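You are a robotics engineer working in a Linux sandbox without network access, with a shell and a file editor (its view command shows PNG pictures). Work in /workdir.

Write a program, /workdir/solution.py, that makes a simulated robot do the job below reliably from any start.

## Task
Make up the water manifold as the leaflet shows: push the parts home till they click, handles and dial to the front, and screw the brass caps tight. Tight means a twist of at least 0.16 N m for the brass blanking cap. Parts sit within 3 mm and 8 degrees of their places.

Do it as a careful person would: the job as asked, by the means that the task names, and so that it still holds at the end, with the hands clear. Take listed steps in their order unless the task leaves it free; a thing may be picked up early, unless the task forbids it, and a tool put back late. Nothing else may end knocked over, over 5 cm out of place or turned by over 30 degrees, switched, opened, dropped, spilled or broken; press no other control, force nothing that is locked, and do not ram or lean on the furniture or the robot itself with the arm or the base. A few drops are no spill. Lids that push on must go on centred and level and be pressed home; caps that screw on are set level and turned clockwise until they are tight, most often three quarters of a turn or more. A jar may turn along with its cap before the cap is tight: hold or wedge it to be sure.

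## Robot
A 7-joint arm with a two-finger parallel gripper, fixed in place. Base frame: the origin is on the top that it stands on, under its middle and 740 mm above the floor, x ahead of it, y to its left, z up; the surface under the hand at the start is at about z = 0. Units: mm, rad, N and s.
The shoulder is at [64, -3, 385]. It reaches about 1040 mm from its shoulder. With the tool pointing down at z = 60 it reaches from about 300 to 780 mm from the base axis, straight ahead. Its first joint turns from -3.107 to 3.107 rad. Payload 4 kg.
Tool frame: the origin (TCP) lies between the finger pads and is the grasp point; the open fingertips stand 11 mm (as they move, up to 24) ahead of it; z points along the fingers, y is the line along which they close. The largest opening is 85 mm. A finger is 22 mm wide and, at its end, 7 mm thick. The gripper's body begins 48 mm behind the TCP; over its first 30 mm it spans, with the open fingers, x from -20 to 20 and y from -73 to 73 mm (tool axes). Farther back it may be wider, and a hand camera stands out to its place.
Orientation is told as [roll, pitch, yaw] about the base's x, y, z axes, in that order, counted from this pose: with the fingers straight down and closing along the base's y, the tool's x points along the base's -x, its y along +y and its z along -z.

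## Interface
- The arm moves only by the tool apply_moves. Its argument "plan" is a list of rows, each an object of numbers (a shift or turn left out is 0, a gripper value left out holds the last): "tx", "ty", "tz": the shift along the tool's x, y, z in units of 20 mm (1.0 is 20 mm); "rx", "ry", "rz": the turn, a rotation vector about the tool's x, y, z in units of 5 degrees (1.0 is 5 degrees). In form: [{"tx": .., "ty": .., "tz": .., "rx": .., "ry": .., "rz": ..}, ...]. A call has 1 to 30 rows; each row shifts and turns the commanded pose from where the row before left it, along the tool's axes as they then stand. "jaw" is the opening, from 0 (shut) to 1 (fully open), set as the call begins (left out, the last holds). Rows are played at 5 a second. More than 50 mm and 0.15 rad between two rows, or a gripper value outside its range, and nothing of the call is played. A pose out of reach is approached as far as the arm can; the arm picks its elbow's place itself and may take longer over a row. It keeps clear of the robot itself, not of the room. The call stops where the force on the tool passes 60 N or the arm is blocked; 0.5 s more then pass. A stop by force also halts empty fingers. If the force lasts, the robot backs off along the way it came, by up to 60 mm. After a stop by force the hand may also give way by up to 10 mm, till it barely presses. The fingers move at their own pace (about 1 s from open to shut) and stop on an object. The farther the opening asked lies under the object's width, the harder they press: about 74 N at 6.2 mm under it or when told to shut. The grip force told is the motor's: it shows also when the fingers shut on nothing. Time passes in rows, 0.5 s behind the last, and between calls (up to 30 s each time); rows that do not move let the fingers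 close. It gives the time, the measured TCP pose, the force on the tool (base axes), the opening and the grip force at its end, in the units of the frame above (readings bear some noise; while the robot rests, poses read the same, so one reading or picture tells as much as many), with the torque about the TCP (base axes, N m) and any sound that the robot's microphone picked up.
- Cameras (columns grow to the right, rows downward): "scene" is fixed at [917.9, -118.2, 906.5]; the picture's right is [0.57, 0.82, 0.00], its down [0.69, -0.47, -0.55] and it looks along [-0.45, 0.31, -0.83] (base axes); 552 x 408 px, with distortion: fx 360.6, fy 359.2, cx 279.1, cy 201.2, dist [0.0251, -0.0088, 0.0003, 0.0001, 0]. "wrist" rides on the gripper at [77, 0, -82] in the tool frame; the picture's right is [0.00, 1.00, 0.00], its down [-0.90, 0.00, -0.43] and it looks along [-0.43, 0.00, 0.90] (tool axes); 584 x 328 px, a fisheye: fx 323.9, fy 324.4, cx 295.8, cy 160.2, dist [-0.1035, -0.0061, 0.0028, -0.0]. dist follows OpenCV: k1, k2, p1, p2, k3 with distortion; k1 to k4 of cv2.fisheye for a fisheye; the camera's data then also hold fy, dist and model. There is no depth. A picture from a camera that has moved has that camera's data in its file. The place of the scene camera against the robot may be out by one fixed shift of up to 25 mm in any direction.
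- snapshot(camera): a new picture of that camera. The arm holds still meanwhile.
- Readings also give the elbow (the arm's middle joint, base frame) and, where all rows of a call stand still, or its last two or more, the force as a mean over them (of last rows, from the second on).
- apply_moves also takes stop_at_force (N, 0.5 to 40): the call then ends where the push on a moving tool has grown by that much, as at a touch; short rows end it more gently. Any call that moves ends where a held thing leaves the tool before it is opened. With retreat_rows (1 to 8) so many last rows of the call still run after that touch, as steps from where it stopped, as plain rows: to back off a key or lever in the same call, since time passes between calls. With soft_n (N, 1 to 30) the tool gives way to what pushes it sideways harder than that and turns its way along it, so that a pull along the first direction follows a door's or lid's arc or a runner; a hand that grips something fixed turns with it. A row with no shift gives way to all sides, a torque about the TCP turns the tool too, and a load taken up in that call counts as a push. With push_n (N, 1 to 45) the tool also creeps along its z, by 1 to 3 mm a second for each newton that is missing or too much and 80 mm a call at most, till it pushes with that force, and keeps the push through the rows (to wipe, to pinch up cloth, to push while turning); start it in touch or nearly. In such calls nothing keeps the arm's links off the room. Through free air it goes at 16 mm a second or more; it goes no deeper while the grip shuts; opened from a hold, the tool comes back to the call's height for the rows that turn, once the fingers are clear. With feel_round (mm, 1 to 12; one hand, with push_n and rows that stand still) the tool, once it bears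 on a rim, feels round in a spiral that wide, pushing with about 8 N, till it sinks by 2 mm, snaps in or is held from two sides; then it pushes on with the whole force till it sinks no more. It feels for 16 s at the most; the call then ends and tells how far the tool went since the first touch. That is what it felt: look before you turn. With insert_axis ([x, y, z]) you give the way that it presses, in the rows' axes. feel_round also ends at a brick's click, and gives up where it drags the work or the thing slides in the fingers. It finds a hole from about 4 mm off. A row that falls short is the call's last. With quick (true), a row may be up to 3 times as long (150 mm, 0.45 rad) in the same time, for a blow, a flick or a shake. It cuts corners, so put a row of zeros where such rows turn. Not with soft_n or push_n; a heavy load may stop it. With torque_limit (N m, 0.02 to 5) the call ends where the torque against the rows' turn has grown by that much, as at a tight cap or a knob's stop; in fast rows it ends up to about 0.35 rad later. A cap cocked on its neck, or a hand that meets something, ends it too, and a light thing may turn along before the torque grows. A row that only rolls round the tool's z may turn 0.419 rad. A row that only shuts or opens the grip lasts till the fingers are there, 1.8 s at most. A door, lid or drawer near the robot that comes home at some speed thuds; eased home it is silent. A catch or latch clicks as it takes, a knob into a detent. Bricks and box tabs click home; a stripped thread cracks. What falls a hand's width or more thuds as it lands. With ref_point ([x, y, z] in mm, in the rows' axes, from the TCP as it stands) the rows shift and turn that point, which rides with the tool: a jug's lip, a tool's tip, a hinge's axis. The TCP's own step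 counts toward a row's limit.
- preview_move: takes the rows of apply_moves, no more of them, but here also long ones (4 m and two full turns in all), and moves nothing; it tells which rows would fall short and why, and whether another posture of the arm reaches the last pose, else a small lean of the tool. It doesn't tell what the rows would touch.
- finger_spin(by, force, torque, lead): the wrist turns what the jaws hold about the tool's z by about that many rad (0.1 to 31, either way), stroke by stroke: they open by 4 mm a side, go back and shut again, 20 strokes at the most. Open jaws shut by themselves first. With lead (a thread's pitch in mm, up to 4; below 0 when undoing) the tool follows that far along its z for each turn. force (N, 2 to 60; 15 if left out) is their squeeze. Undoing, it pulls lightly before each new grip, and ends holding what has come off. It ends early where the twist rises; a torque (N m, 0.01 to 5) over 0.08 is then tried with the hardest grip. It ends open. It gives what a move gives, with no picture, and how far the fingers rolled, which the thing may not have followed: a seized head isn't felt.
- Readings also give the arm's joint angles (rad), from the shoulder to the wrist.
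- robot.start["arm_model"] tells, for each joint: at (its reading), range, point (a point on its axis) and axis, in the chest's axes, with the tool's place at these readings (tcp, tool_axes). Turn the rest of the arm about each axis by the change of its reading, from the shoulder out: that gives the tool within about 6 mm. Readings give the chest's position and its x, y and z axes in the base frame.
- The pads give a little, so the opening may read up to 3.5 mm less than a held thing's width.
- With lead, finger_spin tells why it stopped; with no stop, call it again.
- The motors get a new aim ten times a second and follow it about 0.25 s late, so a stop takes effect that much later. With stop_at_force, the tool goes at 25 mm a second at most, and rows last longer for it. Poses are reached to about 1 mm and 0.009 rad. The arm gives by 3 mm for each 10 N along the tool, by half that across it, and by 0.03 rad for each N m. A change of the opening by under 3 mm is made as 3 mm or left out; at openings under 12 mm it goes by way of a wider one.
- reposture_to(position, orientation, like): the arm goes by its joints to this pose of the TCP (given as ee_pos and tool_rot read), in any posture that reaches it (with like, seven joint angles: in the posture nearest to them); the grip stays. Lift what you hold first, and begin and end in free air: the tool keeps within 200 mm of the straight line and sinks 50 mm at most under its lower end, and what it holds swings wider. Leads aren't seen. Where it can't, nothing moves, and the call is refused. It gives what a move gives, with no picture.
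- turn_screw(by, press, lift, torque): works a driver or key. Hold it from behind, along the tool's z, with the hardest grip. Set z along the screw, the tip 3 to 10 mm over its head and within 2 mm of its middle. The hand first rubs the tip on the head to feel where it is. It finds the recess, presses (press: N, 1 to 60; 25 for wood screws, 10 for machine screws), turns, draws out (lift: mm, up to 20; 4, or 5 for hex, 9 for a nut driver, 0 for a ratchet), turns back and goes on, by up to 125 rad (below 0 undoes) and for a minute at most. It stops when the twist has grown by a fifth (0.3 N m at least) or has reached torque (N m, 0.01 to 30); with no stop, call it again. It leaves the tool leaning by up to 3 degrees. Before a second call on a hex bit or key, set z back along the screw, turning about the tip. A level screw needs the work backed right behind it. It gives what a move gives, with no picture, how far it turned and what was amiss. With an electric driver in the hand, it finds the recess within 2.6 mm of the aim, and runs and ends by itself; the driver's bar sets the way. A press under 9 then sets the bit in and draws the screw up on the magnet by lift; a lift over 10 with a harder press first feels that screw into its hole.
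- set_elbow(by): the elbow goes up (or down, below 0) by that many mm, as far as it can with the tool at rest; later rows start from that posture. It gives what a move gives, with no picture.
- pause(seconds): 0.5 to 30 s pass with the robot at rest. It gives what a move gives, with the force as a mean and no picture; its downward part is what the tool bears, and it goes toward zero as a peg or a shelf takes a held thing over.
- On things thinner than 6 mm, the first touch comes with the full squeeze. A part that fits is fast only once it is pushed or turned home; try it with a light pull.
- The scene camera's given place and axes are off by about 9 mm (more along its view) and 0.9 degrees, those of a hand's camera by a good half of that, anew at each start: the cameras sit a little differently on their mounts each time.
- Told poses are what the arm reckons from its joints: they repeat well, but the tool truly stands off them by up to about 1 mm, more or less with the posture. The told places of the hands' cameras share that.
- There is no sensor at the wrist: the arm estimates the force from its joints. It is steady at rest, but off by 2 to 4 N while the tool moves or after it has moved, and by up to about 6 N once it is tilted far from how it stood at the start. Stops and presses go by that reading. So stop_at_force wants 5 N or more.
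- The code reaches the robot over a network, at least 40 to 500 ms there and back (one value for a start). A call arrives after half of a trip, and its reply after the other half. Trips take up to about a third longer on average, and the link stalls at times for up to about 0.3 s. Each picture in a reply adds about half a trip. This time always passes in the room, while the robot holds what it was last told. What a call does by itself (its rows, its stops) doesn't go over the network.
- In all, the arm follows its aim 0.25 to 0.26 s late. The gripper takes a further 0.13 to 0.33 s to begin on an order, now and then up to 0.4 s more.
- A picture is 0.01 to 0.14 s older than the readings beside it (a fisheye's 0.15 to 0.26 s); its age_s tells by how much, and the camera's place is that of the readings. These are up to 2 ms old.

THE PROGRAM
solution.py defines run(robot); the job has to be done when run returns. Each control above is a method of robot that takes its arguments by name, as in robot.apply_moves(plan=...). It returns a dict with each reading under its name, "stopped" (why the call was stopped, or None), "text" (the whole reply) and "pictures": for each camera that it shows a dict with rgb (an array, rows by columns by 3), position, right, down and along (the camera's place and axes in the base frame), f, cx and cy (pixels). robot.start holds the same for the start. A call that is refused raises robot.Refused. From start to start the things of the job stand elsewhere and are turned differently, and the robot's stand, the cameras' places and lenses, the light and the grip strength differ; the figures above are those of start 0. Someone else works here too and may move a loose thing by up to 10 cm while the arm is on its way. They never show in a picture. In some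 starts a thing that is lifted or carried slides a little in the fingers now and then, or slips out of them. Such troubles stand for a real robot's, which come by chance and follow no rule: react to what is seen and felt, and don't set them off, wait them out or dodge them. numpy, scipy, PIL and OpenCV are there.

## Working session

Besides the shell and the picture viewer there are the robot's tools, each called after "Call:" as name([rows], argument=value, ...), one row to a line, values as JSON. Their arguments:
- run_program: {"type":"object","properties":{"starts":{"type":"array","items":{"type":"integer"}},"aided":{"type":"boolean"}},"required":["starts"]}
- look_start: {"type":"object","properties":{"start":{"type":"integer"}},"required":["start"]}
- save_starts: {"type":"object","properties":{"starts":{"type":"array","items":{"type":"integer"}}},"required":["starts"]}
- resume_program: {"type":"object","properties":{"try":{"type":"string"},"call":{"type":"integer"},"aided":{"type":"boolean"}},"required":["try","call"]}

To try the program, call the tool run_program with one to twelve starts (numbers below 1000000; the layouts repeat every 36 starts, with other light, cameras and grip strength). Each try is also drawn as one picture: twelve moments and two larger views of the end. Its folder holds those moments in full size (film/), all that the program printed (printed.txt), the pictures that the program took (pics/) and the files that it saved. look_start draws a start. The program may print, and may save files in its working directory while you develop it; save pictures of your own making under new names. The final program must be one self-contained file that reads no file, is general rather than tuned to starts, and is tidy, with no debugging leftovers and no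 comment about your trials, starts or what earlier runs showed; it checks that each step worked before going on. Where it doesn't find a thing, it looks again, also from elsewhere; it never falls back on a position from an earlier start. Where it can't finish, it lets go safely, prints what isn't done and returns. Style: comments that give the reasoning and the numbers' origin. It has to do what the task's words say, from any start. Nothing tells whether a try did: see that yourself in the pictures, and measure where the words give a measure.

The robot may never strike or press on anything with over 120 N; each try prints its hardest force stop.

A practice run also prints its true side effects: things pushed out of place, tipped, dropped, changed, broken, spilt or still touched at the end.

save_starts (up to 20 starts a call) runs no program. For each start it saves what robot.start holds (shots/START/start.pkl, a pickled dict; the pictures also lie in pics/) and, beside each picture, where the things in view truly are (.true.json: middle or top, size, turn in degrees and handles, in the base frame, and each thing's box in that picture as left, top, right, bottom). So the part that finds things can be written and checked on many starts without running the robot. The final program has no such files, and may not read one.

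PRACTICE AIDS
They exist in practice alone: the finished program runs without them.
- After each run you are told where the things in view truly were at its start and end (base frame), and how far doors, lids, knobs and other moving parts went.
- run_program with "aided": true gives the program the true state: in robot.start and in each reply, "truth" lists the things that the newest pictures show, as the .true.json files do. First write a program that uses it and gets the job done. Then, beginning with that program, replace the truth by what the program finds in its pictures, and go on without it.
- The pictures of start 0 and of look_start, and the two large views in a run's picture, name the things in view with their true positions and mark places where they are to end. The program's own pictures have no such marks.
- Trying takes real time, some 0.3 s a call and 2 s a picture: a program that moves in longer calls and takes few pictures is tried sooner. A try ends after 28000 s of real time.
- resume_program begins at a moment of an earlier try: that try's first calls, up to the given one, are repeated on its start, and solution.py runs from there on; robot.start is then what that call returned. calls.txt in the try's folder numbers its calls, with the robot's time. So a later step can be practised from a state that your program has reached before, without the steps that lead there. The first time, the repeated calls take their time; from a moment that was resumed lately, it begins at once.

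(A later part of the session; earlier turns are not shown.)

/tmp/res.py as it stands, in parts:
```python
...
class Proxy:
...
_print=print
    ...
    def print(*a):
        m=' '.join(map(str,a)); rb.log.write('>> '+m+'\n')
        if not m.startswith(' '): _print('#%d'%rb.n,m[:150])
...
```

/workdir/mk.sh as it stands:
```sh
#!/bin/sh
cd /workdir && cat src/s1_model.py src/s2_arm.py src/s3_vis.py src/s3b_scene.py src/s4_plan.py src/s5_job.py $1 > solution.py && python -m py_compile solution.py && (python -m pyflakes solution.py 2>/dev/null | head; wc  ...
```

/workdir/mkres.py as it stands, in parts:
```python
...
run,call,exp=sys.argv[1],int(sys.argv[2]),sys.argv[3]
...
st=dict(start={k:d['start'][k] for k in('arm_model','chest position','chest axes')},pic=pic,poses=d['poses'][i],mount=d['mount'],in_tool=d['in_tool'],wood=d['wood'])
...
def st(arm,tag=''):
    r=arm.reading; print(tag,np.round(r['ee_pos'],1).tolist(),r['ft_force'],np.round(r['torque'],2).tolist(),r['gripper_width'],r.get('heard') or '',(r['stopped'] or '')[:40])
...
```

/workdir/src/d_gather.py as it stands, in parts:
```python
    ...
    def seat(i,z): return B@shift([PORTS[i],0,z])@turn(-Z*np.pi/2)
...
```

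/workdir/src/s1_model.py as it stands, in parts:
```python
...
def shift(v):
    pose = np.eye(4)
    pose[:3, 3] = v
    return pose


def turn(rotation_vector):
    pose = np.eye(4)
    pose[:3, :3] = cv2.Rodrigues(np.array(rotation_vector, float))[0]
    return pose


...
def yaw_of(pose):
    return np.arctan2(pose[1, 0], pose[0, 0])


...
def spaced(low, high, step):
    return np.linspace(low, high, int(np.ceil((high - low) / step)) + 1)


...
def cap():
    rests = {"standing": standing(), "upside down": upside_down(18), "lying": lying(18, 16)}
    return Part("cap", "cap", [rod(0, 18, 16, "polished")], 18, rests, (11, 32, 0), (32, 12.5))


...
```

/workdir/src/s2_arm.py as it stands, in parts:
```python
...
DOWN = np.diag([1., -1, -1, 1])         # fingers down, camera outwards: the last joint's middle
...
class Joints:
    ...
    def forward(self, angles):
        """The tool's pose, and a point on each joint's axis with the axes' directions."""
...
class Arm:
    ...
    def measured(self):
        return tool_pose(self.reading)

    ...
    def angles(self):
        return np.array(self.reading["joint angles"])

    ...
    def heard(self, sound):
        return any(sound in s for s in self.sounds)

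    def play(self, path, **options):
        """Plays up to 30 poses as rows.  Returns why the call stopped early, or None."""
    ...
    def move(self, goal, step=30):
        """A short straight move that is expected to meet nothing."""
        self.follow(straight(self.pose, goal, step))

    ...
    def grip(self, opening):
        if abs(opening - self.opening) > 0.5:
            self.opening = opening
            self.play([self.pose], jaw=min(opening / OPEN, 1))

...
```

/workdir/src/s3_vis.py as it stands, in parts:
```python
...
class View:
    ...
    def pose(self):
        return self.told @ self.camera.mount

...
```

```bash
cd /workdir && cat mkres.py e1.py dev.py src/d_wrap.py
```

```text
import sys,pickle,glob,subprocess,numpy as np,zlib,base64,re
run,call,exp=sys.argv[1],int(sys.argv[2]),sys.argv[3]
d=pickle.load(open(glob.glob(f'/workdir/runs/{run}*/data.pkl')[0],'rb'))
ns=[s['n'] for s in d['shots']]
i=min([k for k,n in enumerate(ns) if n>call] or [len(ns)-1]) if 'next' in sys.argv else max(k for k,n in enumerate(ns) if n<=call)
pic={k:v for k,v in d['shots'][0]['pic'].items() if k!='png'}
st=dict(start={k:d['start'][k] for k in('arm_model','chest position','chest axes')},pic=pic,poses=d['poses'][i],mount=d['mount'],in_tool=d['in_tool'],wood=d['wood'])
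blob=base64.b85encode(zlib.compress(pickle.dumps(st,2))).decode()
wrap=open('/workdir/src/d_wrap.py').read()
wrap=wrap.replace("rb=Proxy(robot); job=Job(rb)","rb=Proxy(robot); rb.n=%d; job=restore(rb)"%call).replace("job.run();","exp(job,rb);")
open('/tmp/res.py','w').write(wrap+f'''
import zlib,base64
def restore(rb):
    st=pickle.loads(zlib.decompress(base64.b85decode({blob!r})))
    now=rb.r.pause(seconds=0.5); rb.last=now
    rb.start=dict(now); rb.start.update(st['start']); rb.start['pictures']=dict(wrist=dict(st['pic'],rgb=np.zeros((328,584,3),np.uint8)))
    job=Job(rb); c=job.camera; c.mount,c.in_tool,c.wood=st['mount'],st['in_tool'],st['wood']
    for t,(n,p,s) in zip(job.scene.fixtures+job.parts,st['poses']): t.pose=p; t.seated=s
    job.scene.walls.pose=job.scene.manifold.pose; job.arm.opening=job.arm.width
    for part in job.parts: part.seat = job.scene.manifold.pose @ shift([part.place[0], 0, part.place[1]]) @ turn(-Z * np.pi / 2)
    return job
def st(arm,tag=''):
    r=arm.reading; print(tag,np.round(r['ee_pos'],1).tolist(),r['ft_force'],np.round(r['torque'],2).tolist(),r['gripper_width'],r.get('heard') or '',(r['stopped'] or '')[:40])
'''+open(exp).read())
print(subprocess.run(['/workdir/mk.sh','/tmp/res.py'],capture_output=True,text=True))
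def exp(job,rb):
    arm=job.arm; cap=job.parts[8]
    for k in range(5):
        arm.call("finger_spin",by=5,force=2,torque=.28,lead=2); st(arm,'%.1f t%.0f g%.0f'%(arm.reading['fingers rolled'],arm.reading['t'],arm.reading['grasp_force']))
        if k==0: _print(arm.reading['text'][:900])
        if arm.reading['stopped']: break
# offline helpers
import sys,time,pickle,json,glob,os
def load_src(parts=('s1_model','s2_arm','s3_vis','s3b_scene','s4_plan','s5_job')):
    g={}
    for p in parts:
        f=f'/workdir/src/{p}.py'
        if os.path.exists(f): exec(compile(open(f).read(),f,'exec'),g)
    return g
globals().update({k:v for k,v in load_src().items() if not k.startswith('__')})
exec(open('/workdir/src/d_truth.py').read())
import cam0
np.set_printoptions(precision=2,suppress=True,linewidth=170)
class FakeRobot:
    class Refused(Exception): pass
    def __init__(s,start): s.start=start
def layout(s):
    f=f'/workdir/truth/{s%36}.json'
    return json.load(open(f)) if os.path.exists(f) else cam0.truth(s%36)
def data(run):
    d=pickle.load(open((glob.glob(f'/workdir/runs/{run}*/data.pkl') or sorted(glob.glob(f'/workdir/runs/*_start{run}/data.pkl')))[-1],'rb'))
    for s in d['shots']: s['pic']['rgb']=cv2.imdecode(s['pic']['png'],1)[:,:,::-1].copy()
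    return d
def sheet(ims,cols,path,scale=1):
    ims=[cv2.resize(i,None,fx=scale,fy=scale,interpolation=cv2.INTER_AREA if scale<1 else cv2.INTER_CUBIC) for i in ims]
    while len(ims)%cols: ims.append(ims[0]*0)
    cv2.imwrite(path,np.vstack([np.hstack(ims[i:i+cols]) for i in range(0,len(ims),cols)])[:,:,::-1])
RUNS={int(k):v for k,v in json.load(open('/workdir/truth/runs.json')).items()}
def setup(l,calibrated=False):
    """layout l: data, true bench, true things, arm, camera, views"""
    d=data(RUNS[l]); st=dict(d['start']); st['pictures']=cam0.load(l)['pictures']
    B,W=true_world(layout(l)); arm=Arm(FakeRobot(st),lambda:W); cam=Camera(arm)
    arm.reading=dict(st); arm.reading['pictures']={'wrist':d['shots'][0]['pic']}; cam=Camera(arm)
    cam.in_tool=frame((76.9,0,-81.2),(-0.432,0,0.902),Y)
    if calibrated: cam.mount=mount_of(MOUNTS[l])
    views=[]
    for s in d['shots']:
        v=View(s['pic'],cam,s['width']); v.label=s['label']; views.append(v)
    cam.learn_wood(views[:2])
    return d,B,W,arm,cam,views
def draw(im,v,things,col=(255,0,255),k=1,step=3):
    for t in things:
        for s in t.solids:
            p,_=s.outline(carry(np.linalg.inv(t.pose),v.eye[None])[0],step)
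            p=carry(t.pose,p); p=p[in_sight(p,v.eye,things)]
            for u in v.project(p): cv2.circle(im,tuple(np.round(((u+.5)*k-.5)*16).astype(int)),12 if k>2 else 0,col,-1,cv2.LINE_8,4)
    return im
MOUNTS={int(k):np.array(v) for k,v in json.load(open('/workdir/truth/mounts.json')).items()}
def mount_of(m): return shift(m[:3])@turn(m[3:6])
if os.path.exists('/workdir/truth/mounts2.json'): REF=MOUNTS; MOUNTS={int(k):np.array(v) for k,v in json.load(open('/workdir/truth/mounts2.json')).items()}
cv2.setNumThreads(1)
def replay(run):
    """views of a real run, with the run's own calibration; and things as the program knew them at each shot"""
    d=data(run); st=dict(d['start']); st['pictures']={'wrist':d['shots'][0]['pic']}
    arm=Arm(FakeRobot(st),lambda:[]); cam=Camera(arm); cam.in_tool=d['in_tool']; cam.mount=d['mount']; cam.wood=d['wood']
    views=[]
    for s in d['shots']:
        v=View(s['pic'],cam,s['width']); v.label=s['label']; views.append(v)
    def world(i):
        ts=[stand(),manifold(),rack(),leaflet()]+kit()
        for t,(n,p,s) in zip(ts,d['poses'][i]): t.pose=p; t.seated=s
        for t in ts[4:]:
            if ts[1].pose is not None: t.seat=ts[1].pose@shift([t.place[0],0,t.place[1]])@turn(-Z*np.pi/2)
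        return ts
    return d,cam,views,world
def overlay(v,things,c=None,r=60,k=4):
    im=cv2.resize(v.rgb,None,fx=k,fy=k,interpolation=cv2.INTER_CUBIC); raw=im.copy()
    draw(im,v,[t for t in things if t.pose is not None and t.name not in("stand",)],k=k,step=1.2)
    if c is None: return raw,im
    u=np.round(v.project(np.array([c]))[0]*k).astype(int); R=r*k
    f=lambda a: cv2.copyMakeBorder(a,R,R,R,R,0)[np.clip(u[1],0,a.shape[0]):,np.clip(u[0],0,a.shape[1]):][:2*R,:2*R]
    return f(raw),f(im)


# ---- dev only: logging
import time, traceback, pickle
class Proxy:
    def __init__(s, robot):
        s.r=robot; s.Refused=robot.Refused; s.start=robot.start; s.n=0; s.shots=[]; s.last=robot.start; s.log=open('log.txt','w'); s.truth=None
    def __getattr__(s,name):
        f=getattr(s.r,name)
        def g(**k):
            s.n+=1; rep=f(**k)
            if name=='snapshot':
                p=dict(rep['pictures']['wrist']); p['png']=cv2.imencode('.png',np.asarray(p.pop('rgb'))[:,:,::-1])[1]
                who=[f.name for f in traceback.extract_stack()[:-1] if f.name not in('shoot','look','g','persist','run','mount','<module>','_run','inner')]
                s.shots.append(dict(label='/'.join(who[-2:]),pic=p,width=s.last['gripper_width'],truth=rep.get('truth'),n=s.n)); s.truth=rep.get('truth')
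                s.log.write('#%d snapshot %d %s\n'%(s.n,len(s.shots)-1,s.shots[-1]['label']))
            elif 'ee_pos' in rep:
                s.last=rep; o={a:b for a,b in k.items() if a!='plan'}
                s.log.write('#%d %.1f %s%s %s p=%s F=%s w=%.1f q=%s %s %s\n'%(s.n,rep['t'],name,len(k['plan']) if 'plan' in k else '',o or '',rep['ee_pos'],rep['ft_force'],rep['gripper_width'],np.round(rep['joint angles'],1).tolist(),rep.get('heard') or '',rep['stopped'] or ('OUT OF REACH' if 'out of reach' in rep['text'] else '')))
            s.log.flush()
            return rep
        return g
_print=print
def run(robot):
    global print
    rb=Proxy(robot); job=Job(rb); short=[]
    def print(*a):
        m=' '.join(map(str,a)); rb.log.write('>> '+m+'\n')
        if not m.startswith(' '): _print('#%d'%rb.n,m[:150])
    poses=[]
    shoot=job.camera.shoot
    def logged():
        v=shoot(); poses.append([(t.name,t.pose,getattr(t,'seated',0)) for t in job.scene.fixtures+job.parts]); return v
    job.camera.shoot=logged
    try:
        job.run(); print('DONE t=%.0f cpu=%.0f pics=%d'%(rb.last['t'],time.process_time(),len(rb.shots)))
    except Trouble:
        print('not done:',', '.join(p.name for p in job.parts if p not in job.done))
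    except Exception:
        _print(traceback.format_exc()[-900:])
    finally:
        pickle.dump(dict(shots=rb.shots,poses=poses,mount=job.camera.mount,in_tool=job.camera.in_tool,wood=job.camera.wood,start={k:v for k,v in rb.start.items() if k!='pictures'}),open('data.pkl','wb'))
```

```bash
cd /workdir && cat > e2.py <<'EOF'
def exp(job,rb):
    arm=job.arm; cap=job.parts[8]
    st(arm,'start'); print('seat',cap.seat[:3,3].round(1),'q',arm.angles.round(3))
    def roll(a,dz=0):
        goal=shift(Z*dz)@arm.pose@turn(Z*a); q=arm.angles.copy(); q[6]+=a*SG
        rot=Rotation.from_matrix(goal[:3,:3]@np.diag([-1.,1,-1])).as_euler('xyz')
        t=arm.reading['t']
        arm.call('reposture_to',position=goal[:3,3].tolist(),orientation=rot.tolist(),like=q.tolist()); arm.pose=goal
        st(arm,'roll %.1f dt %.1f'%(a,arm.reading['t']-t)); print('   q',arm.angles.round(3)) ; _print('   q',arm.angles.round(3))
    _,pts,ax=arm.joints.forward(arm.angles); SG=np.sign(ax[6]@arm.pose[:3,2]); print('SG',SG)
    arm.move(shift(Z*40)@arm.pose); st(arm,'up'); _print('   q',arm.angles.round(3))
    for a in (0.5,-0.5,-2,2): roll(a)
    _print(arm.reading['text'][:600])
    arm.move(shift(-Z*40)@arm.pose); st(arm,'down')
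    for a in (0.5,-0.5,-2,2): roll(a)
EOF
python mkres.py 033_start36 306 e2.py; grep -a -n '^#30[0-9]' runs/033_start36/log.txt | cut -c1-230; head -3 runs/033_start36/calls.txt; ls runs | tail -5
```

```text
CompletedProcess(args=['/workdir/mk.sh', '/tmp/res.py'], returncode=0, stdout='1843 solution.py\n', stderr='')
327:#300 688.6 apply_moves8 {'stop_at_force': 6} p=[385.9, 206.7, 179.6] F=[0.0, -0.7, 1.1] w=32.0 q=[0.5, 0.5, 0.1, 2.2, -0.7, 0.4, 1.6]  stopped in row 8: the force on the tool changed by as much as was asked; the commanded pose
329:#301 690.1 apply_moves1 {'jaw': 0.5294117647058824} p=[384.7, 208.2, 179.3] F=[-0.2, 1.4, -0.2] w=44.8 q=[0.5, 0.5, 0.1, 2.2, -0.8, 0.4, 1.6]  
330:#302 691.6 apply_moves3  p=[384.8, 208.0, 240.2] F=[-0.8, 1.2, -0.3] w=44.8 q=[0.6, 0.3, 0.3, 2.2, -0.5, 0.6, 1.3]  
331:#303 693.2 apply_moves1 {'jaw': 0.611764705882353} p=[385.0, 208.1, 239.7] F=[-0.8, 1.0, -0.4] w=51.6 q=[0.6, 0.3, 0.3, 2.2, -0.6, 0.6, 1.3]  
332:#304 695.2 apply_moves5  p=[386.9, 214.7, 208.0] F=[-0.3, 0.1, -0.2] w=51.6 q=[0.8, 0.5, 0.3, 2.0, -0.2, 0.7, 1.5]  
333:#305 697.4 apply_moves6 {'stop_at_force': 9} p=[386.5, 214.5, 180.7] F=[-1.1, 0.8, 0.4] w=51.6 q=[0.8, 0.5, 0.2, 2.0, -0.2, 0.6, 1.5]  
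334:#306 698.6 set_elbow {'by': 400} p=[386.5, 214.6, 180.7] F=[-1.1, 0.8, 0.5] w=51.6 q=[0.8, 0.5, 0.2, 2.0, -0.2, 0.6, 1.5]  OUT OF REACH
335:#307 704.2 finger_spin {'by': 8, 'force': 15, 'torque': 0.28, 'lead': 2} p=[388.3, 214.5, 180.5] F=[-0.5, 0.5, 1.4] w=32.0 q=[0.9, 0.6, 0.5, 2.0, -0.4, 0.7, 0.6] pop it has come off its thread and is still held
337:#308 705.8 apply_moves1 {'jaw': 0.5647058823529412} p=[388.3, 214.5, 180.4] F=[-1.4, 0.9, 1.0] w=47.6 q=[0.8, 0.5, 0.3, 2.0, -0.3, 0.6, 0.5] snap 
338:#309 706.9 apply_moves1  p=[388.1, 214.2, 208.1] F=[-1.0, 0.7, -0.6] w=47.6 q=[0.8, 0.5, 0.3, 2.0, -0.2, 0.7, 0.5]  
1 6.9 s apply_moves
2 9.8 s apply_moves
3 11.2 s pause
033_start46
033_start50
034_start36
035_start36
036_start36
```

Call:
resume_program(try="runs/033_start36", call=306)

```text
start 36: the program ran to its end; ended at 740 s after 11 calls; force stops 0; side effects: none; picture: runs/037_start36/film.png
truly, at the start (base frame, mm): long copper pipe middle [80.0, 298.0, 54.0], turned 0.0 degrees; short copper pipe middle [224.0, 298.0, 39.0], turned 0.0 degrees; long copper pipe middle [128.0, 298.0, 54.0], turned 0.0 degrees; short copper pipe middle [176.0, 298.0, 39.0], turned 0.0 degrees; blue service valve middle [865.0, 140.0, 14.0], turned 128.0 degrees; red service valve middle [595.0, 397.0, 14.0], turned 78.0 degrees; green service valve middle [640.0, 94.0, 14.0], turned 176.0 degrees; brass blanking cap middle [621.0, 214.0, 9.0], turned 72.0 degrees; brass blanking cap middle [715.0, 202.0, 9.0], turned -107.0 degrees; brass blanking cap middle [736.0, 292.0, 9.0], turned -119.0 degrees; straight coupler middle [315.0, 359.0, 13.0], turned 130.0 degrees; test gauge middle [179.0, 182.0, 12.0], turned -95.0 degrees; manifold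 leaflet middle [322.0, 519.0, 133.0], turned -7.0 degrees
truly, at the end (base frame, mm): long copper pipe middle [321.0, 213.0, 97.0], turned -50.0 degrees; short copper pipe middle [519.0, 213.0, 82.0], turned -36.0 degrees; long copper pipe middle [453.0, 213.0, 97.0], turned -54.0 degrees; blue service valve middle [321.0, 206.0, 153.0], turned 0.0 degrees; red service valve middle [387.0, 206.0, 123.0], turned 0.0 degrees; green service valve middle [453.0, 206.0, 153.0], turned 0.0 degrees; brass blanking cap middle [621.0, 214.0, 9.0], turned 72.0 degrees; brass blanking cap middle [715.0, 202.0, 9.0], turned -107.0 degrees; brass blanking cap middle [387.0, 213.0, 161.0], turned -106.0 degrees; straight coupler middle [519.0, 213.0, 117.0], turned 91.0 degrees; test gauge middle [179.0, 182.0, 12.0], turned -95.0 degrees; manifold leaflet middle [322.0, 519.0, 133.0], turned -7.0 degrees
#306 start [386.7, 214.7, 180.7] [-1.0, 0.7, 0.4] [-0.13, -0.07, 0.24] 51.6  
#306 seat [387.5 213.  152. ] q [ 0.757  0.532  0.25   2.011 -0.216  0.627  1.471]
#306 SG -1.0
#307 up [386.1, 214.3, 221.0] [-0.2, 1.3, -1.7] [-0.33, 0.09, 0.06] 51.6  
   q [ 0.777  0.449  0.269  1.974 -0.173  0.744  1.431]
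#308 roll 0.5 dt 2.7 [386.6, 214.5, 220.6] [-2.0, 1.3, 0.2] [-0.2, -0.33, 0.01] 51.6  
   q [ 0.749  0.45   0.237  1.97  -0.159  0.744  0.916]
#309 roll -0.5 dt 2.6 [386.6, 214.6, 221.0] [-0.8, 0.4, -0.1] [-0.04, -0.12, 0.07] 51.6  
   q [ 0.712  0.447  0.182  1.969 -0.115  0.74   1.374]
#310 roll -2.0 dt 5.9 [386.7, 214.9, 221.0] [-1.1, 0.0, 1.1] [0.01, -0.1, 0.07] 51.6  
   q [ 0.328  0.476 -0.339  1.955  0.223  0.749  3.039]
#311 roll 2.0 dt 6.9 [386.9, 215.0, 220.5] [-2.5, 1.6, -0.2] [-0.34, -0.24, 0.04] 51.6  
   q [ 0.328  0.476 -0.337  1.955  0.218  0.747  1.047]
t: 719.6
ee_pos: [386.9, 215.0, 220.5]
tool_rot: [-0.002, 0.003, -1.304]
ft_force: [-2.5, 1.6, -0.2]
torque: [-0.34, -0.24, 0.04]
gripper_width: 51.6
grasp_force: 0.0
joint angles: [0.328, 0.476, -0.337, 1.955, 0.218, 0.747, 1.047]
elbow: [243.1, 56.1, 760.1]
chest position: [0.1, -0.0, 384.8]
chest axes: [[1.0, 0.0, 0.0], [0.0, 1.0, 0.0], [0.0, 0.0, 1.0]]
#312 down [386.5, 214.8, 180.4] [-0.7, 0.0, 0.5] [0.01, -0.05, 0.15] 51.6  
#313 roll 0.5 dt 2.5 [386.9, 214.8, 180.7] [-1.6, 1.5, -1.0] [-0.31, -0.23, 0.13] 51.6  
   q [ 0.377  0.55  -0.278  1.998  0.246  0.627  0.517]
#314 roll -0.5 dt 2.5 [386.9, 214.6, 180.7] [-0.7, 0.1, 0.4] [-0.16, -0.06, 0.0] 51.6  
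   q [ 0.365  0.553 -0.3    1.998  0.274  0.628  0.993]
#315 roll -2.0 dt 6.8 [387.2, 214.7, 180.5] [0.2, 0.0, 1.0] [-0.06, 0.09, 0.19] 51.6  
   q [ 0.325  0.562 -0.351  1.995  0.312  0.637  2.957]
#316 roll 2.0 dt 6.9 [386.7, 214.9, 180.4] [-0.7, -0.2, 0.6] [-0.05, -0.01, 0.07] 51.6  
   q [ 0.321  0.564 -0.356  1.993  0.312  0.641  0.96 ]
#316 DONE t=740 cpu=1 pics=0
```

```bash
cd /workdir && cat > e3.py <<'EOF'
def exp(job,rb):
    arm=job.arm; cap=job.parts[8]
    def s(tag):
        r=arm.reading; _print(tag,'cmd',(arm.pose-cap.seat)[:2,3].round(1),'m',(arm.measured-cap.seat)[:3,3].round(1),'tilt',(arm.measured[:2,2]*1000).round(0),r['ft_force'],r['gripper_width'],r['grasp_force'],r.get('heard') or '',(r['stopped'] or '')[:40])
    yaw=yaw_of(arm.pose@DOWN)
    def tool(c,a,z): return shift([c[0],c[1],z])@turn(Z*(yaw-a))@DOWN
    z=arm.pose[2,3]-8; c=cap.seat[:2,3].copy()
    def settle(goal):
        arm.move(goal)
        for _ in range(3):
            e=(goal-arm.measured)[:3,3]*[1,1,0]
            if np.linalg.norm(e)<0.25: break
            arm.play([shift(e)@arm.pose]*2); s('  fix')
    for a in (0,1.57,0,1.57):
        settle(tool(c,a,z)); s('at %.1f y=%s'%(a,arm.pose[:2,1].round(2)))
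        arm.grip(29); s('light')
        arm.grip(0); s('hard')
        y=arm.pose[:2,1]; c+=y*((arm.measured[:2,3]-c)@y)
        arm.grip(40)
EOF
python mkres.py 033_start36 306 e3.py
```

```text
CompletedProcess(args=['/workdir/mk.sh', '/tmp/res.py'], returncode=0, stdout='1847 solution.py\n', stderr='')
```

Call:
resume_program(try="runs/033_start36", call=306)

```text
start 36: the program ran to its end; ended at 741 s after 24 calls; force stops 0; side effects: none; picture: runs/038_start36/film.png
truly, at the start (base frame, mm): long copper pipe middle [80.0, 298.0, 54.0], turned 0.0 degrees; short copper pipe middle [224.0, 298.0, 39.0], turned 0.0 degrees; long copper pipe middle [128.0, 298.0, 54.0], turned 0.0 degrees; short copper pipe middle [176.0, 298.0, 39.0], turned 0.0 degrees; blue service valve middle [865.0, 140.0, 14.0], turned 128.0 degrees; red service valve middle [595.0, 397.0, 14.0], turned 78.0 degrees; green service valve middle [640.0, 94.0, 14.0], turned 176.0 degrees; brass blanking cap middle [621.0, 214.0, 9.0], turned 72.0 degrees; brass blanking cap middle [715.0, 202.0, 9.0], turned -107.0 degrees; brass blanking cap middle [736.0, 292.0, 9.0], turned -119.0 degrees; straight coupler middle [315.0, 359.0, 13.0], turned 130.0 degrees; test gauge middle [179.0, 182.0, 12.0], turned -95.0 degrees; manifold leaflet middle [322.0, 519.0, 133.0], turned -7.0 degrees
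truly, at the end (base frame, mm): short copper pipe middle [519.0, 213.0, 82.0], turned -36.0 degrees; long copper pipe middle [453.0, 213.0, 97.0], turned -54.0 degrees; short copper pipe middle [387.0, 213.0, 82.0], turned -10.0 degrees; blue service valve middle [321.0, 206.0, 153.0], turned 0.0 degrees; red service valve middle [387.0, 206.0, 123.0], turned 0.0 degrees; green service valve middle [453.0, 206.0, 153.0], turned 0.0 degrees; brass blanking cap middle [621.0, 214.0, 9.0], turned 72.0 degrees; brass blanking cap middle [715.0, 202.0, 9.0], turned -107.0 degrees; brass blanking cap middle [387.0, 213.0, 161.0], turned -106.0 degrees; straight coupler middle [519.0, 213.0, 117.0], turned 91.0 degrees; test gauge middle [179.0, 182.0, 12.0], turned -95.0 degrees; manifold leaflet middle [322.0, 519.0, 133.0], turned -7.0 degrees
  fix cmd [0.6 0.5] m [ 0.5  0.1 20.8] tilt [2. 3.] [-0.3, 0.7, -0.4] 51.6 0.0  
  fix cmd [0.  0.4] m [ 0.5  0.1 20.9] tilt [2. 3.] [-0.2, 0.6, -0.5] 51.6 0.1  
  fix cmd [-0.5  0.3] m [-0.7 -0.5 20.7] tilt [2. 3.] [-0.1, 0.9, -0.4] 51.6 0.1  
at 0.0 y=[0.96 0.26] cmd [-0.5  0.3] m [-0.7 -0.5 20.7] tilt [2. 3.] [-0.1, 0.9, -0.4] 51.6 0.1  
light cmd [-0.5  0.3] m [-0.2 -0.4 20.7] tilt [2. 3.] [-0.2, 0.8, -0.2] 32.0 16.8  
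hard cmd [-0.5  0.3] m [-0.2 -0.4 20.8] tilt [2. 3.] [-0.1, 0.4, -0.1] 32.0 54.7  
  fix cmd [-0.1  0.2] m [-0.3 -0.1 20.3] tilt [4. 5.] [-1.2, 1.0, 0.4] 40.4 0.0  
at 1.6 y=[ 0.26 -0.96] cmd [-0.1  0.2] m [-0.3 -0.1 20.3] tilt [4. 5.] [-1.2, 1.0, 0.4] 40.4 0.0  
light cmd [-0.1  0.2] m [-0.3 -0.5 20.4] tilt [5. 1.] [0.0, -1.0, 0.4] 32.0 20.0  
hard cmd [-0.1  0.2] m [-0.3 -0.5 20.4] tilt [5. 1.] [0.4, -1.2, 0.5] 32.0 54.8  
  fix cmd [ 1.  -1.2] m [ 0.2  0.1 20.8] tilt [ 7. -0.] [-0.8, 0.4, 0.4] 40.4 0.0  
  fix cmd [ 0.6 -1.8] m [ 0.2 -1.5 20.5] tilt [ 5. -1.] [0.2, 1.2, 0.2] 40.4 0.0  
  fix cmd [ 0.2 -0.8] m [-0.5 -0.6 20.5] tilt [ 7. -0.] [0.0, 1.1, 0.5] 40.4 0.1  
at 0.0 y=[0.96 0.26] cmd [ 0.2 -0.8] m [-0.5 -0.6 20.5] tilt [ 7. -0.] [0.0, 1.1, 0.5] 40.4 0.1  
light cmd [ 0.2 -0.8] m [-0.1 -0.2 20.6] tilt [5. 0.] [-0.6, 0.9, 0.2] 32.0 20.6  
hard cmd [ 0.2 -0.8] m [-0.1 -0.2 20.6] tilt [5. 0.] [-0.3, 0.8, 0.5] 32.0 54.4  
at 1.6 y=[ 0.26 -0.96] cmd [ 0.  -0.4] m [ 0.  -0.4 20. ] tilt [2. 1.] [-0.5, 1.8, 1.4] 40.4 0.0  
light cmd [ 0.  -0.4] m [ 0.1 -0.5 20.5] tilt [2. 1.] [-0.2, 1.6, 1.3] 32.0 20.3  
hard cmd [ 0.  -0.4] m [ 0.2 -0.5 20.5] tilt [2. 1.] [-0.6, 1.7, 1.3] 32.0 55.1  
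#329 DONE t=741 cpu=1 pics=0
```

```bash
cd /workdir && cat > ecom.py <<'EOF'
def common(job):
    global arm,cap,yaw,z,c
    arm=job.arm; cap=job.parts[8]; yaw=yaw_of(arm.pose@DOWN); z=arm.pose[2,3]-8; c=cap.seat[:2,3]+[-0.2,-0.45]
def s(tag):
    r=arm.reading; _print(tag,'c',(arm.pose[:2,3]-c).round(1),'m',(arm.measured[:3,3]-np.r_[c,z]).round(1),'t',(arm.measured[:2,2]*1000).round(0),r['ft_force'],np.round(r['torque'],2).tolist(),r.get('heard') or '',(r['stopped'] or '')[:40])
def tool(c,a,z): return shift([c[0],c[1],z])@turn(Z*(yaw-a))@DOWN
EOF
cat ecom.py > e4.py; cat >> e4.py <<'EOF'
def exp(job,rb):
    common(job)
    home=tool(c,0,z); arm.move(home); arm.grip(29); s('grip')
    for d in (Y,-Y,X,-X):
        arm.sounds.clear()
        for k in np.arange(1,8,0.7):
            arm.play([home@shift(d*k)]*2)
            if k>1.5: s(str(d))
            if arm.heard('pop'): break
        arm.play([home]*2); s('back')
EOF
python mkres.py 033_start36 306 e4.py
```

```text
CompletedProcess(args=['/workdir/mk.sh', '/tmp/res.py'], returncode=0, stdout='1844 solution.py\n', stderr='')
```

Call:
resume_program(try="runs/033_start36", call=306)

```text
start 36: the program ran to its end; ended at 756 s after 42 calls; force stops 0; side effects: wm cap2 is still touched; picture: runs/039_start36/film.png
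truly, at the start (base frame, mm): long copper pipe middle [80.0, 298.0, 54.0], turned 0.0 degrees; short copper pipe middle [224.0, 298.0, 39.0], turned 0.0 degrees; long copper pipe middle [128.0, 298.0, 54.0], turned 0.0 degrees; short copper pipe middle [176.0, 298.0, 39.0], turned 0.0 degrees; blue service valve middle [865.0, 140.0, 14.0], turned 128.0 degrees; red service valve middle [595.0, 397.0, 14.0], turned 78.0 degrees; green service valve middle [640.0, 94.0, 14.0], turned 176.0 degrees; brass blanking cap middle [621.0, 214.0, 9.0], turned 72.0 degrees; brass blanking cap middle [715.0, 202.0, 9.0], turned -107.0 degrees; brass blanking cap middle [736.0, 292.0, 9.0], turned -119.0 degrees; straight coupler middle [315.0, 359.0, 13.0], turned 130.0 degrees; test gauge middle [179.0, 182.0, 12.0], turned -95.0 degrees; manifold leaflet middle [322.0, 519.0, 133.0], turned -7.0 degrees
truly, at the end (base frame, mm): long copper pipe middle [321.0, 213.0, 97.0], turned -50.0 degrees; short copper pipe middle [519.0, 213.0, 82.0], turned -36.0 degrees; long copper pipe middle [453.0, 213.0, 97.0], turned -54.0 degrees; short copper pipe middle [387.0, 213.0, 82.0], turned -10.0 degrees; blue service valve middle [321.0, 206.0, 153.0], turned 0.0 degrees; red service valve middle [387.0, 206.0, 124.0], turned -1.0 degrees; green service valve middle [453.0, 206.0, 153.0], turned 0.0 degrees; brass blanking cap middle [621.0, 214.0, 9.0], turned 72.0 degrees; brass blanking cap middle [715.0, 202.0, 9.0], turned -107.0 degrees; brass blanking cap middle [387.0, 213.0, 162.0], turned -106.0 degrees; straight coupler middle [519.0, 213.0, 117.0], turned 91.0 degrees; test gauge middle [179.0, 182.0, 12.0], turned -95.0 degrees; manifold leaflet middle [322.0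, 519.0, 133.0], turned -7.0 degrees
0.16, 0.14]  
[-0. -1. -0.] c [-4.3 -1.2] m [-1.3 -0.3  0.1] t [17.  7.] [5.0, 1.6, -0.2] [-0.12, -0.15, 0.14]  
[-0. -1. -0.] c [-5.  -1.4] m [-1.9 -0.3  1. ] t [18.  7.] [5.0, 1.8, -0.6] [-0.12, -0.2, 0.09]  
[-0. -1. -0.] c [-5.7 -1.5] m [-2.  -0.4  0.9] t [20.  7.] [5.5, 1.9, -0.7] [-0.1, -0.21, 0.11]  
[-0. -1. -0.] c [-6.4 -1.7] m [-2.2 -0.5  0.9] t [22.  9.] [6.6, 2.7, -0.7] [-0.09, -0.25, 0.1]  
[-0. -1. -0.] c [-7.  -1.9] m [-2.3 -0.6  1. ] t [22.  9.] [7.2, 2.4, -0.9] [-0.12, -0.26, 0.1]  
back c [0. 0.] m [-0.2  0.   0.6] t [1. 2.] [-0.2, 0.8, 1.2] [-0.3, 0.17, 0.1]  
[1. 0. 0.] c [-0.4  1.6] m [-0.4  0.5  0.5] t [4. 1.] [-0.3, 0.2, 2.3] [-0.28, 0.12, 0.09]  
[1. 0. 0.] c [-0.6  2.3] m [-0.3  1.   0.6] t [ 2. -1.] [-0.4, -0.9, 2.5] [-0.38, 0.13, 0.09]  
[1. 0. 0.] c [-0.8  3. ] m [-0.5  1.3  0.6] t [ 5. -2.] [0.6, -1.4, 2.2] [-0.39, 0.04, 0.11]  
[1. 0. 0.] c [-1.   3.7] m [-0.4  1.8  0.5] t [ 3. -2.] [0.0, -1.9, 2.7] [-0.41, 0.06, 0.11]  
[1. 0. 0.] c [-1.2  4.3] m [-0.6  2.1  0.6] t [ 5. -2.] [0.6, -1.6, 2.8] [-0.45, 0.04, 0.11]  
[1. 0. 0.] c [-1.4  5. ] m [-0.4  2.5  0.6] t [ 5. -2.] [0.6, -3.6, 3.0] [-0.45, 0.01, 0.11]  
[1. 0. 0.] c [-1.5  5.7] m [-0.4  2.5  0.6] t [ 5. -2.] [0.6, -3.5, 3.0] [-0.46, 0.0, 0.11]  
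[1. 0. 0.] c [-1.7  6.4] m [-0.5  2.7  0.6] t [ 4. -5.] [1.1, -5.3, 3.3] [-0.46, -0.02, 0.11]  
[1. 0. 0.] c [-1.9  7. ] m [-0.5  2.8  0.6] t [ 4. -5.] [1.3, -5.2, 3.1] [-0.47, -0.01, 0.12]  
back c [0. 0.] m [0.  0.6 0.4] t [2. 6.] [-0.8, 3.4, 3.1] [-0.42, 0.06, 0.12]  
[-1. -0. -0.] c [ 0.4 -1.6] m [ 0.3 -0.9  0.3] t [1. 5.] [-1.7, 5.0, 1.2] [-0.44, 0.04, 0.12]  
[-1. -0. -0.] c [ 0.6 -2.3] m [ 0.2 -1.5  0.7] t [4. 6.] [-0.9, 5.8, 0.7] [-0.46, 0.03, 0.09]  
[-1. -0. -0.] c [ 0.8 -3. ] m [ 0.5 -2.2  0.6] t [4. 6.] [-1.1, 5.8, 2.7] [-0.47, 0.09, 0.1]  
[-1. -0. -0.] c [ 1.  -3.7] m [ 0.5 -2.6  0.7] t [4. 6.] [-1.1, 6.0, 2.7] [-0.46, 0.07, 0.09]  
[-1. -0. -0.] c [ 1.2 -4.3] m [ 0.8 -2.9  0.8] t [3. 8.] [-1.8, 7.7, 2.5] [-0.47, 0.11, 0.14]  
[-1. -0. -0.] c [ 1.4 -5. ] m [ 0.9 -2.9  0.8] t [3. 8.] [-2.1, 8.1, 2.4] [-0.46, 0.08, 0.11]  
[-1. -0. -0.] c [ 1.5 -5.7] m [ 1.  -3.   0.8] t [1. 8.] [-2.7, 9.5, 2.5] [-0.49, 0.11, 0.12]  
[-1. -0. -0.] c [ 1.7 -6.4] m [ 1.1 -3.   0.8] t [1. 8.] [-2.5, 9.3, 2.4] [-0.43, 0.17, 0.12]  
[-1. -0. -0.] c [ 1.9 -7. ] m [ 1.  -3.3  0.8] t [ 2. 10.] [-2.8, 12.0, 2.2] [-0.48, 0.09, 0.12]  
back c [0. 0.] m [ 0.3 -0.3  0.2] t [ 4. -1.] [0.7, 1.9, 2.7] [-0.62, 0.09, 0.11]  
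#347 DONE t=756 cpu=1 pics=0
```

```bash
cd /workdir && head -30 runs/039_start36/printed.txt | cut -c1-150; grep -a -c pop runs/039_start36/printed.txt; grep -a -n 'pop\|snap' runs/039_start36/printed.txt | cut -c1-160
```

```text
grip c [0. 0.] m [ 0.4 -0.3  0.1] t [2. 3.] [-0.2, 0.9, -0.3] [-0.22, 0.11, 0.16]  
[0. 1. 0.] c [1.6 0.4] m [ 0.5 -0.2  0.1] t [1. 2.] [-2.4, -0.5, 0.2] [-0.22, 0.12, 0.16]  
[0. 1. 0.] c [2.3 0.6] m [ 0.5 -0.2  0. ] t [-1.  2.] [-4.8, -0.2, 0.6] [-0.22, 0.12, 0.17]  
[0. 1. 0.] c [3.  0.8] m [ 0.5 -0.2  0. ] t [-1.  2.] [-4.9, -0.3, 0.7] [-0.22, 0.12, 0.18]  
[0. 1. 0.] c [3.7 1. ] m [ 1.3  0.5 -0.4] t [-5.  1.] [-4.3, -0.9, 0.4] [-0.19, 0.2, 0.16] pop 
back c [0. 0.] m [ 0.6 -0.1 -0.1] t [4. 3.] [0.3, 1.1, -0.5] [-0.21, 0.11, 0.16]  
[-0. -1. -0.] c [-1.6 -0.4] m [-0.4 -0.3 -0.3] t [9. 2.] [2.7, 0.8, -0.6] [-0.19, -0.01, 0.15]  
[-0. -1. -0.] c [-2.3 -0.6] m [-0.7 -0.5 -0.3] t [11.  7.] [3.3, 1.9, -0.3] [-0.11, -0.02, 0.15]  
[-0. -1. -0.] c [-3.  -0.8] m [-0.9 -0.3 -0.1] t [14.  4.] [3.9, 1.3, -0.2] [-0.16, -0.11, 0.13]  
[-0. -1. -0.] c [-3.7 -1. ] m [-1.2 -0.4  0. ] t [15.  6.] [4.8, 1.6, -0.3] [-0.14, -0.16, 0.14]  
[-0. -1. -0.] c [-4.3 -1.2] m [-1.3 -0.3  0.1] t [17.  7.] [5.0, 1.6, -0.2] [-0.12, -0.15, 0.14]  
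[-0. -1. -0.] c [-5.  -1.4] m [-1.9 -0.3  1. ] t [18.  7.] [5.0, 1.8, -0.6] [-0.12, -0.2, 0.09]  
[-0. -1. -0.] c [-5.7 -1.5] m [-2.  -0.4  0.9] t [20.  7.] [5.5, 1.9, -0.7] [-0.1, -0.21, 0.11]  
[-0. -1. -0.] c [-6.4 -1.7] m [-2.2 -0.5  0.9] t [22.  9.] [6.6, 2.7, -0.7] [-0.09, -0.25, 0.1]  
[-0. -1. -0.] c [-7.  -1.9] m [-2.3 -0.6  1. ] t [22.  9.] [7.2, 2.4, -0.9] [-0.12, -0.26, 0.1]  
back c [0. 0.] m [-0.2  0.   0.6] t [1. 2.] [-0.2, 0.8, 1.2] [-0.3, 0.17, 0.1]  
[1. 0. 0.] c [-0.4  1.6] m [-0.4  0.5  0.5] t [4. 1.] [-0.3, 0.2, 2.3] [-0.28, 0.12, 0.09]  
[1. 0. 0.] c [-0.6  2.3] m [-0.3  1.   0.6] t [ 2. -1.] [-0.4, -0.9, 2.5] [-0.38, 0.13, 0.09]  
[1. 0. 0.] c [-0.8  3. ] m [-0.5  1.3  0.6] t [ 5. -2.] [0.6, -1.4, 2.2] [-0.39, 0.04, 0.11]  
[1. 0. 0.] c [-1.   3.7] m [-0.4  1.8  0.5] t [ 3. -2.] [0.0, -1.9, 2.7] [-0.41, 0.06, 0.11]  
[1. 0. 0.] c [-1.2  4.3] m [-0.6  2.1  0.6] t [ 5. -2.] [0.6, -1.6, 2.8] [-0.45, 0.04, 0.11]  
[1. 0. 0.] c [-1.4  5. ] m [-0.4  2.5  0.6] t [ 5. -2.] [0.6, -3.6, 3.0] [-0.45, 0.01, 0.11]  
[1. 0. 0.] c [-1.5  5.7] m [-0.4  2.5  0.6] t [ 5. -2.] [0.6, -3.5, 3.0] [-0.46, 0.0, 0.11]  
[1. 0. 0.] c [-1.7  6.4] m [-0.5  2.7  0.6] t [ 4. -5.] [1.1, -5.3, 3.3] [-0.46, -0.02, 0.11]  
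[1. 0. 0.] c [-1.9  7. ] m [-0.5  2.8  0.6] t [ 4. -5.] [1.3, -5.2, 3.1] [-0.47, -0.01, 0.12]  
back c [0. 0.] m [0.  0.6 0.4] t [2. 6.] [-0.8, 3.4, 3.1] [-0.42, 0.06, 0.12]  
[-1. -0. -0.] c [ 0.4 -1.6] m [ 0.3 -0.9  0.3] t [1. 5.] [-1.7, 5.0, 1.2] [-0.44, 0.04, 0.12]  
[-1. -0. -0.] c [ 0.6 -2.3] m [ 0.2 -1.5  0.7] t [4. 6.] [-0.9, 5.8, 0.7] [-0.46, 0.03, 0.09]  
[-1. -0. -0.] c [ 0.8 -3. ] m [ 0.5 -2.2  0.6] t [4. 6.] [-1.1, 5.8, 2.7] [-0.47, 0.09, 0.1]  
[-1. -0. -0.] c [ 1.  -3.7] m [ 0.5 -2.6  0.7] t [4. 6.] [-1.1, 6.0, 2.7] [-0.46, 0.07, 0.09]  
1
5:[0. 1. 0.] c [3.7 1. ] m [ 1.3  0.5 -0.4] t [-5.  1.] [-4.3, -0.9, 0.4] [-0.19, 0.2, 0.16] pop 
```

```bash
cd /workdir && cat ecom.py > e5.py; cat >> e5.py <<'EOF'
def exp(job,rb):
    common(job)
    S=2.0
    for e in (0,0.7,1.2,1.7,2.2):
      for d in ([1,0],[0,1]):
        cc=c+e*np.array(d)
        arm.move(tool(cc,0,z)); arm.grip(29); s('e%.1f grip'%e)
        arm.play([tool(cc,a,z-a/np.pi) for a in spaced(0,S,0.15)[1:]]); s('   end')
        if arm.heard('pop'): return
        arm.grip(40)
EOF
python mkres.py 033_start36 306 e5.py
```

```text
CompletedProcess(args=['/workdir/mk.sh', '/tmp/res.py'], returncode=0, stdout='1844 solution.py\n', stderr='')
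```

Call:
resume_program(try="runs/033_start36", call=306)

```text
start 36: the program ran to its end; ended at 766 s after 24 calls; force stops 0; side effects: wm cap2 is still touched; picture: runs/040_start36/film.png
truly, at the start (base frame, mm): long copper pipe middle [80.0, 298.0, 54.0], turned 0.0 degrees; short copper pipe middle [224.0, 298.0, 39.0], turned 0.0 degrees; long copper pipe middle [128.0, 298.0, 54.0], turned 0.0 degrees; short copper pipe middle [176.0, 298.0, 39.0], turned 0.0 degrees; blue service valve middle [865.0, 140.0, 14.0], turned 128.0 degrees; red service valve middle [595.0, 397.0, 14.0], turned 78.0 degrees; green service valve middle [640.0, 94.0, 14.0], turned 176.0 degrees; brass blanking cap middle [621.0, 214.0, 9.0], turned 72.0 degrees; brass blanking cap middle [715.0, 202.0, 9.0], turned -107.0 degrees; brass blanking cap middle [736.0, 292.0, 9.0], turned -119.0 degrees; straight coupler middle [315.0, 359.0, 13.0], turned 130.0 degrees; test gauge middle [179.0, 182.0, 12.0], turned -95.0 degrees; manifold leaflet middle [322.0, 519.0, 133.0], turned -7.0 degrees
truly, at the end (base frame, mm): short copper pipe middle [519.0, 213.0, 82.0], turned -36.0 degrees; long copper pipe middle [453.0, 213.0, 97.0], turned -54.0 degrees; short copper pipe middle [387.0, 213.0, 82.0], turned -10.0 degrees; blue service valve middle [321.0, 206.0, 153.0], turned 0.0 degrees; red service valve middle [380.0, 211.0, 124.0], turned -66.0 degrees; green service valve middle [453.0, 206.0, 153.0], turned 0.0 degrees; brass blanking cap middle [621.0, 214.0, 9.0], turned 72.0 degrees; brass blanking cap middle [715.0, 202.0, 9.0], turned -107.0 degrees; brass blanking cap middle [386.0, 214.0, 159.0], turned -74.0 degrees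; straight coupler middle [519.0, 213.0, 117.0], turned 91.0 degrees; test gauge middle [179.0, 182.0, 12.0], turned -95.0 degrees; manifold leaflet middle [322.0, 519.0, 133.0], turned -7.0 degrees
e0.0 grip c [0. 0.] m [ 0.4 -0.3  0.1] t [2. 3.] [-0.2, 1.0, -0.3] [-0.24, 0.1, 0.19]  
   end c [0. 0.] m [-0.3 -0.2 -0.6] t [2. 1.] [-0.3, 0.7, 1.2] [-0.11, 0.01, -0.02]  
e0.0 grip c [0. 0.] m [0.2 0.4 0. ] t [4. 3.] [-1.3, -0.3, 0.9] [0.07, -0.18, 0.03]  
   end c [0. 0.] m [ 0.2  0.  -0.5] t [ 3. -2.] [-1.0, 0.8, -1.5] [-0.1, -0.07, 0.13]  
e0.7 grip c [0.7 0. ] m [ 0.4 -0.5 -0.4] t [3. 1.] [-0.5, 1.7, 1.4] [-0.2, -0.02, 0.11]  
   end c [0.7 0. ] m [-0.4 -0.1 -0.8] t [5. 1.] [0.8, 1.0, -2.2] [-0.27, 0.1, 0.16]  
e0.7 grip c [0.  0.7] m [-0.1  0.9 -0.5] t [ 6. -2.] [1.0, 1.3, 0.0] [0.02, -0.15, 0.05]  
   end c [0.  0.7] m [ 0.7 -0.2 -1.3] t [ 4. -1.] [3.4, 1.6, -0.1] [-0.21, 0.11, 0.15]  
e1.2 grip c [ 1.2 -0. ] m [ 0.4 -0.6 -0.2] t [ 6. -2.] [-1.7, 1.2, 0.0] [-0.17, -0.2, 0.09]  
   end c [1.2 0. ] m [-0.2 -0.1 -0.9] t [-1. -3.] [-4.8, 2.1, -0.2] [-0.16, -0.1, 0.13]  
e1.2 grip c [0.  1.2] m [ 0.   0.9 -0.3] t [ 8. -3.] [-0.5, -1.6, 0.9] [-0.15, -0.24, 0.07]  
   end c [0.  1.2] m [-0.2  0.8  0.4] t [ 9. -4.] [2.7, -0.8, 2.2] [-0.16, 0.12, 0.08] pop 
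#329 DONE t=766 cpu=1 pics=0
```

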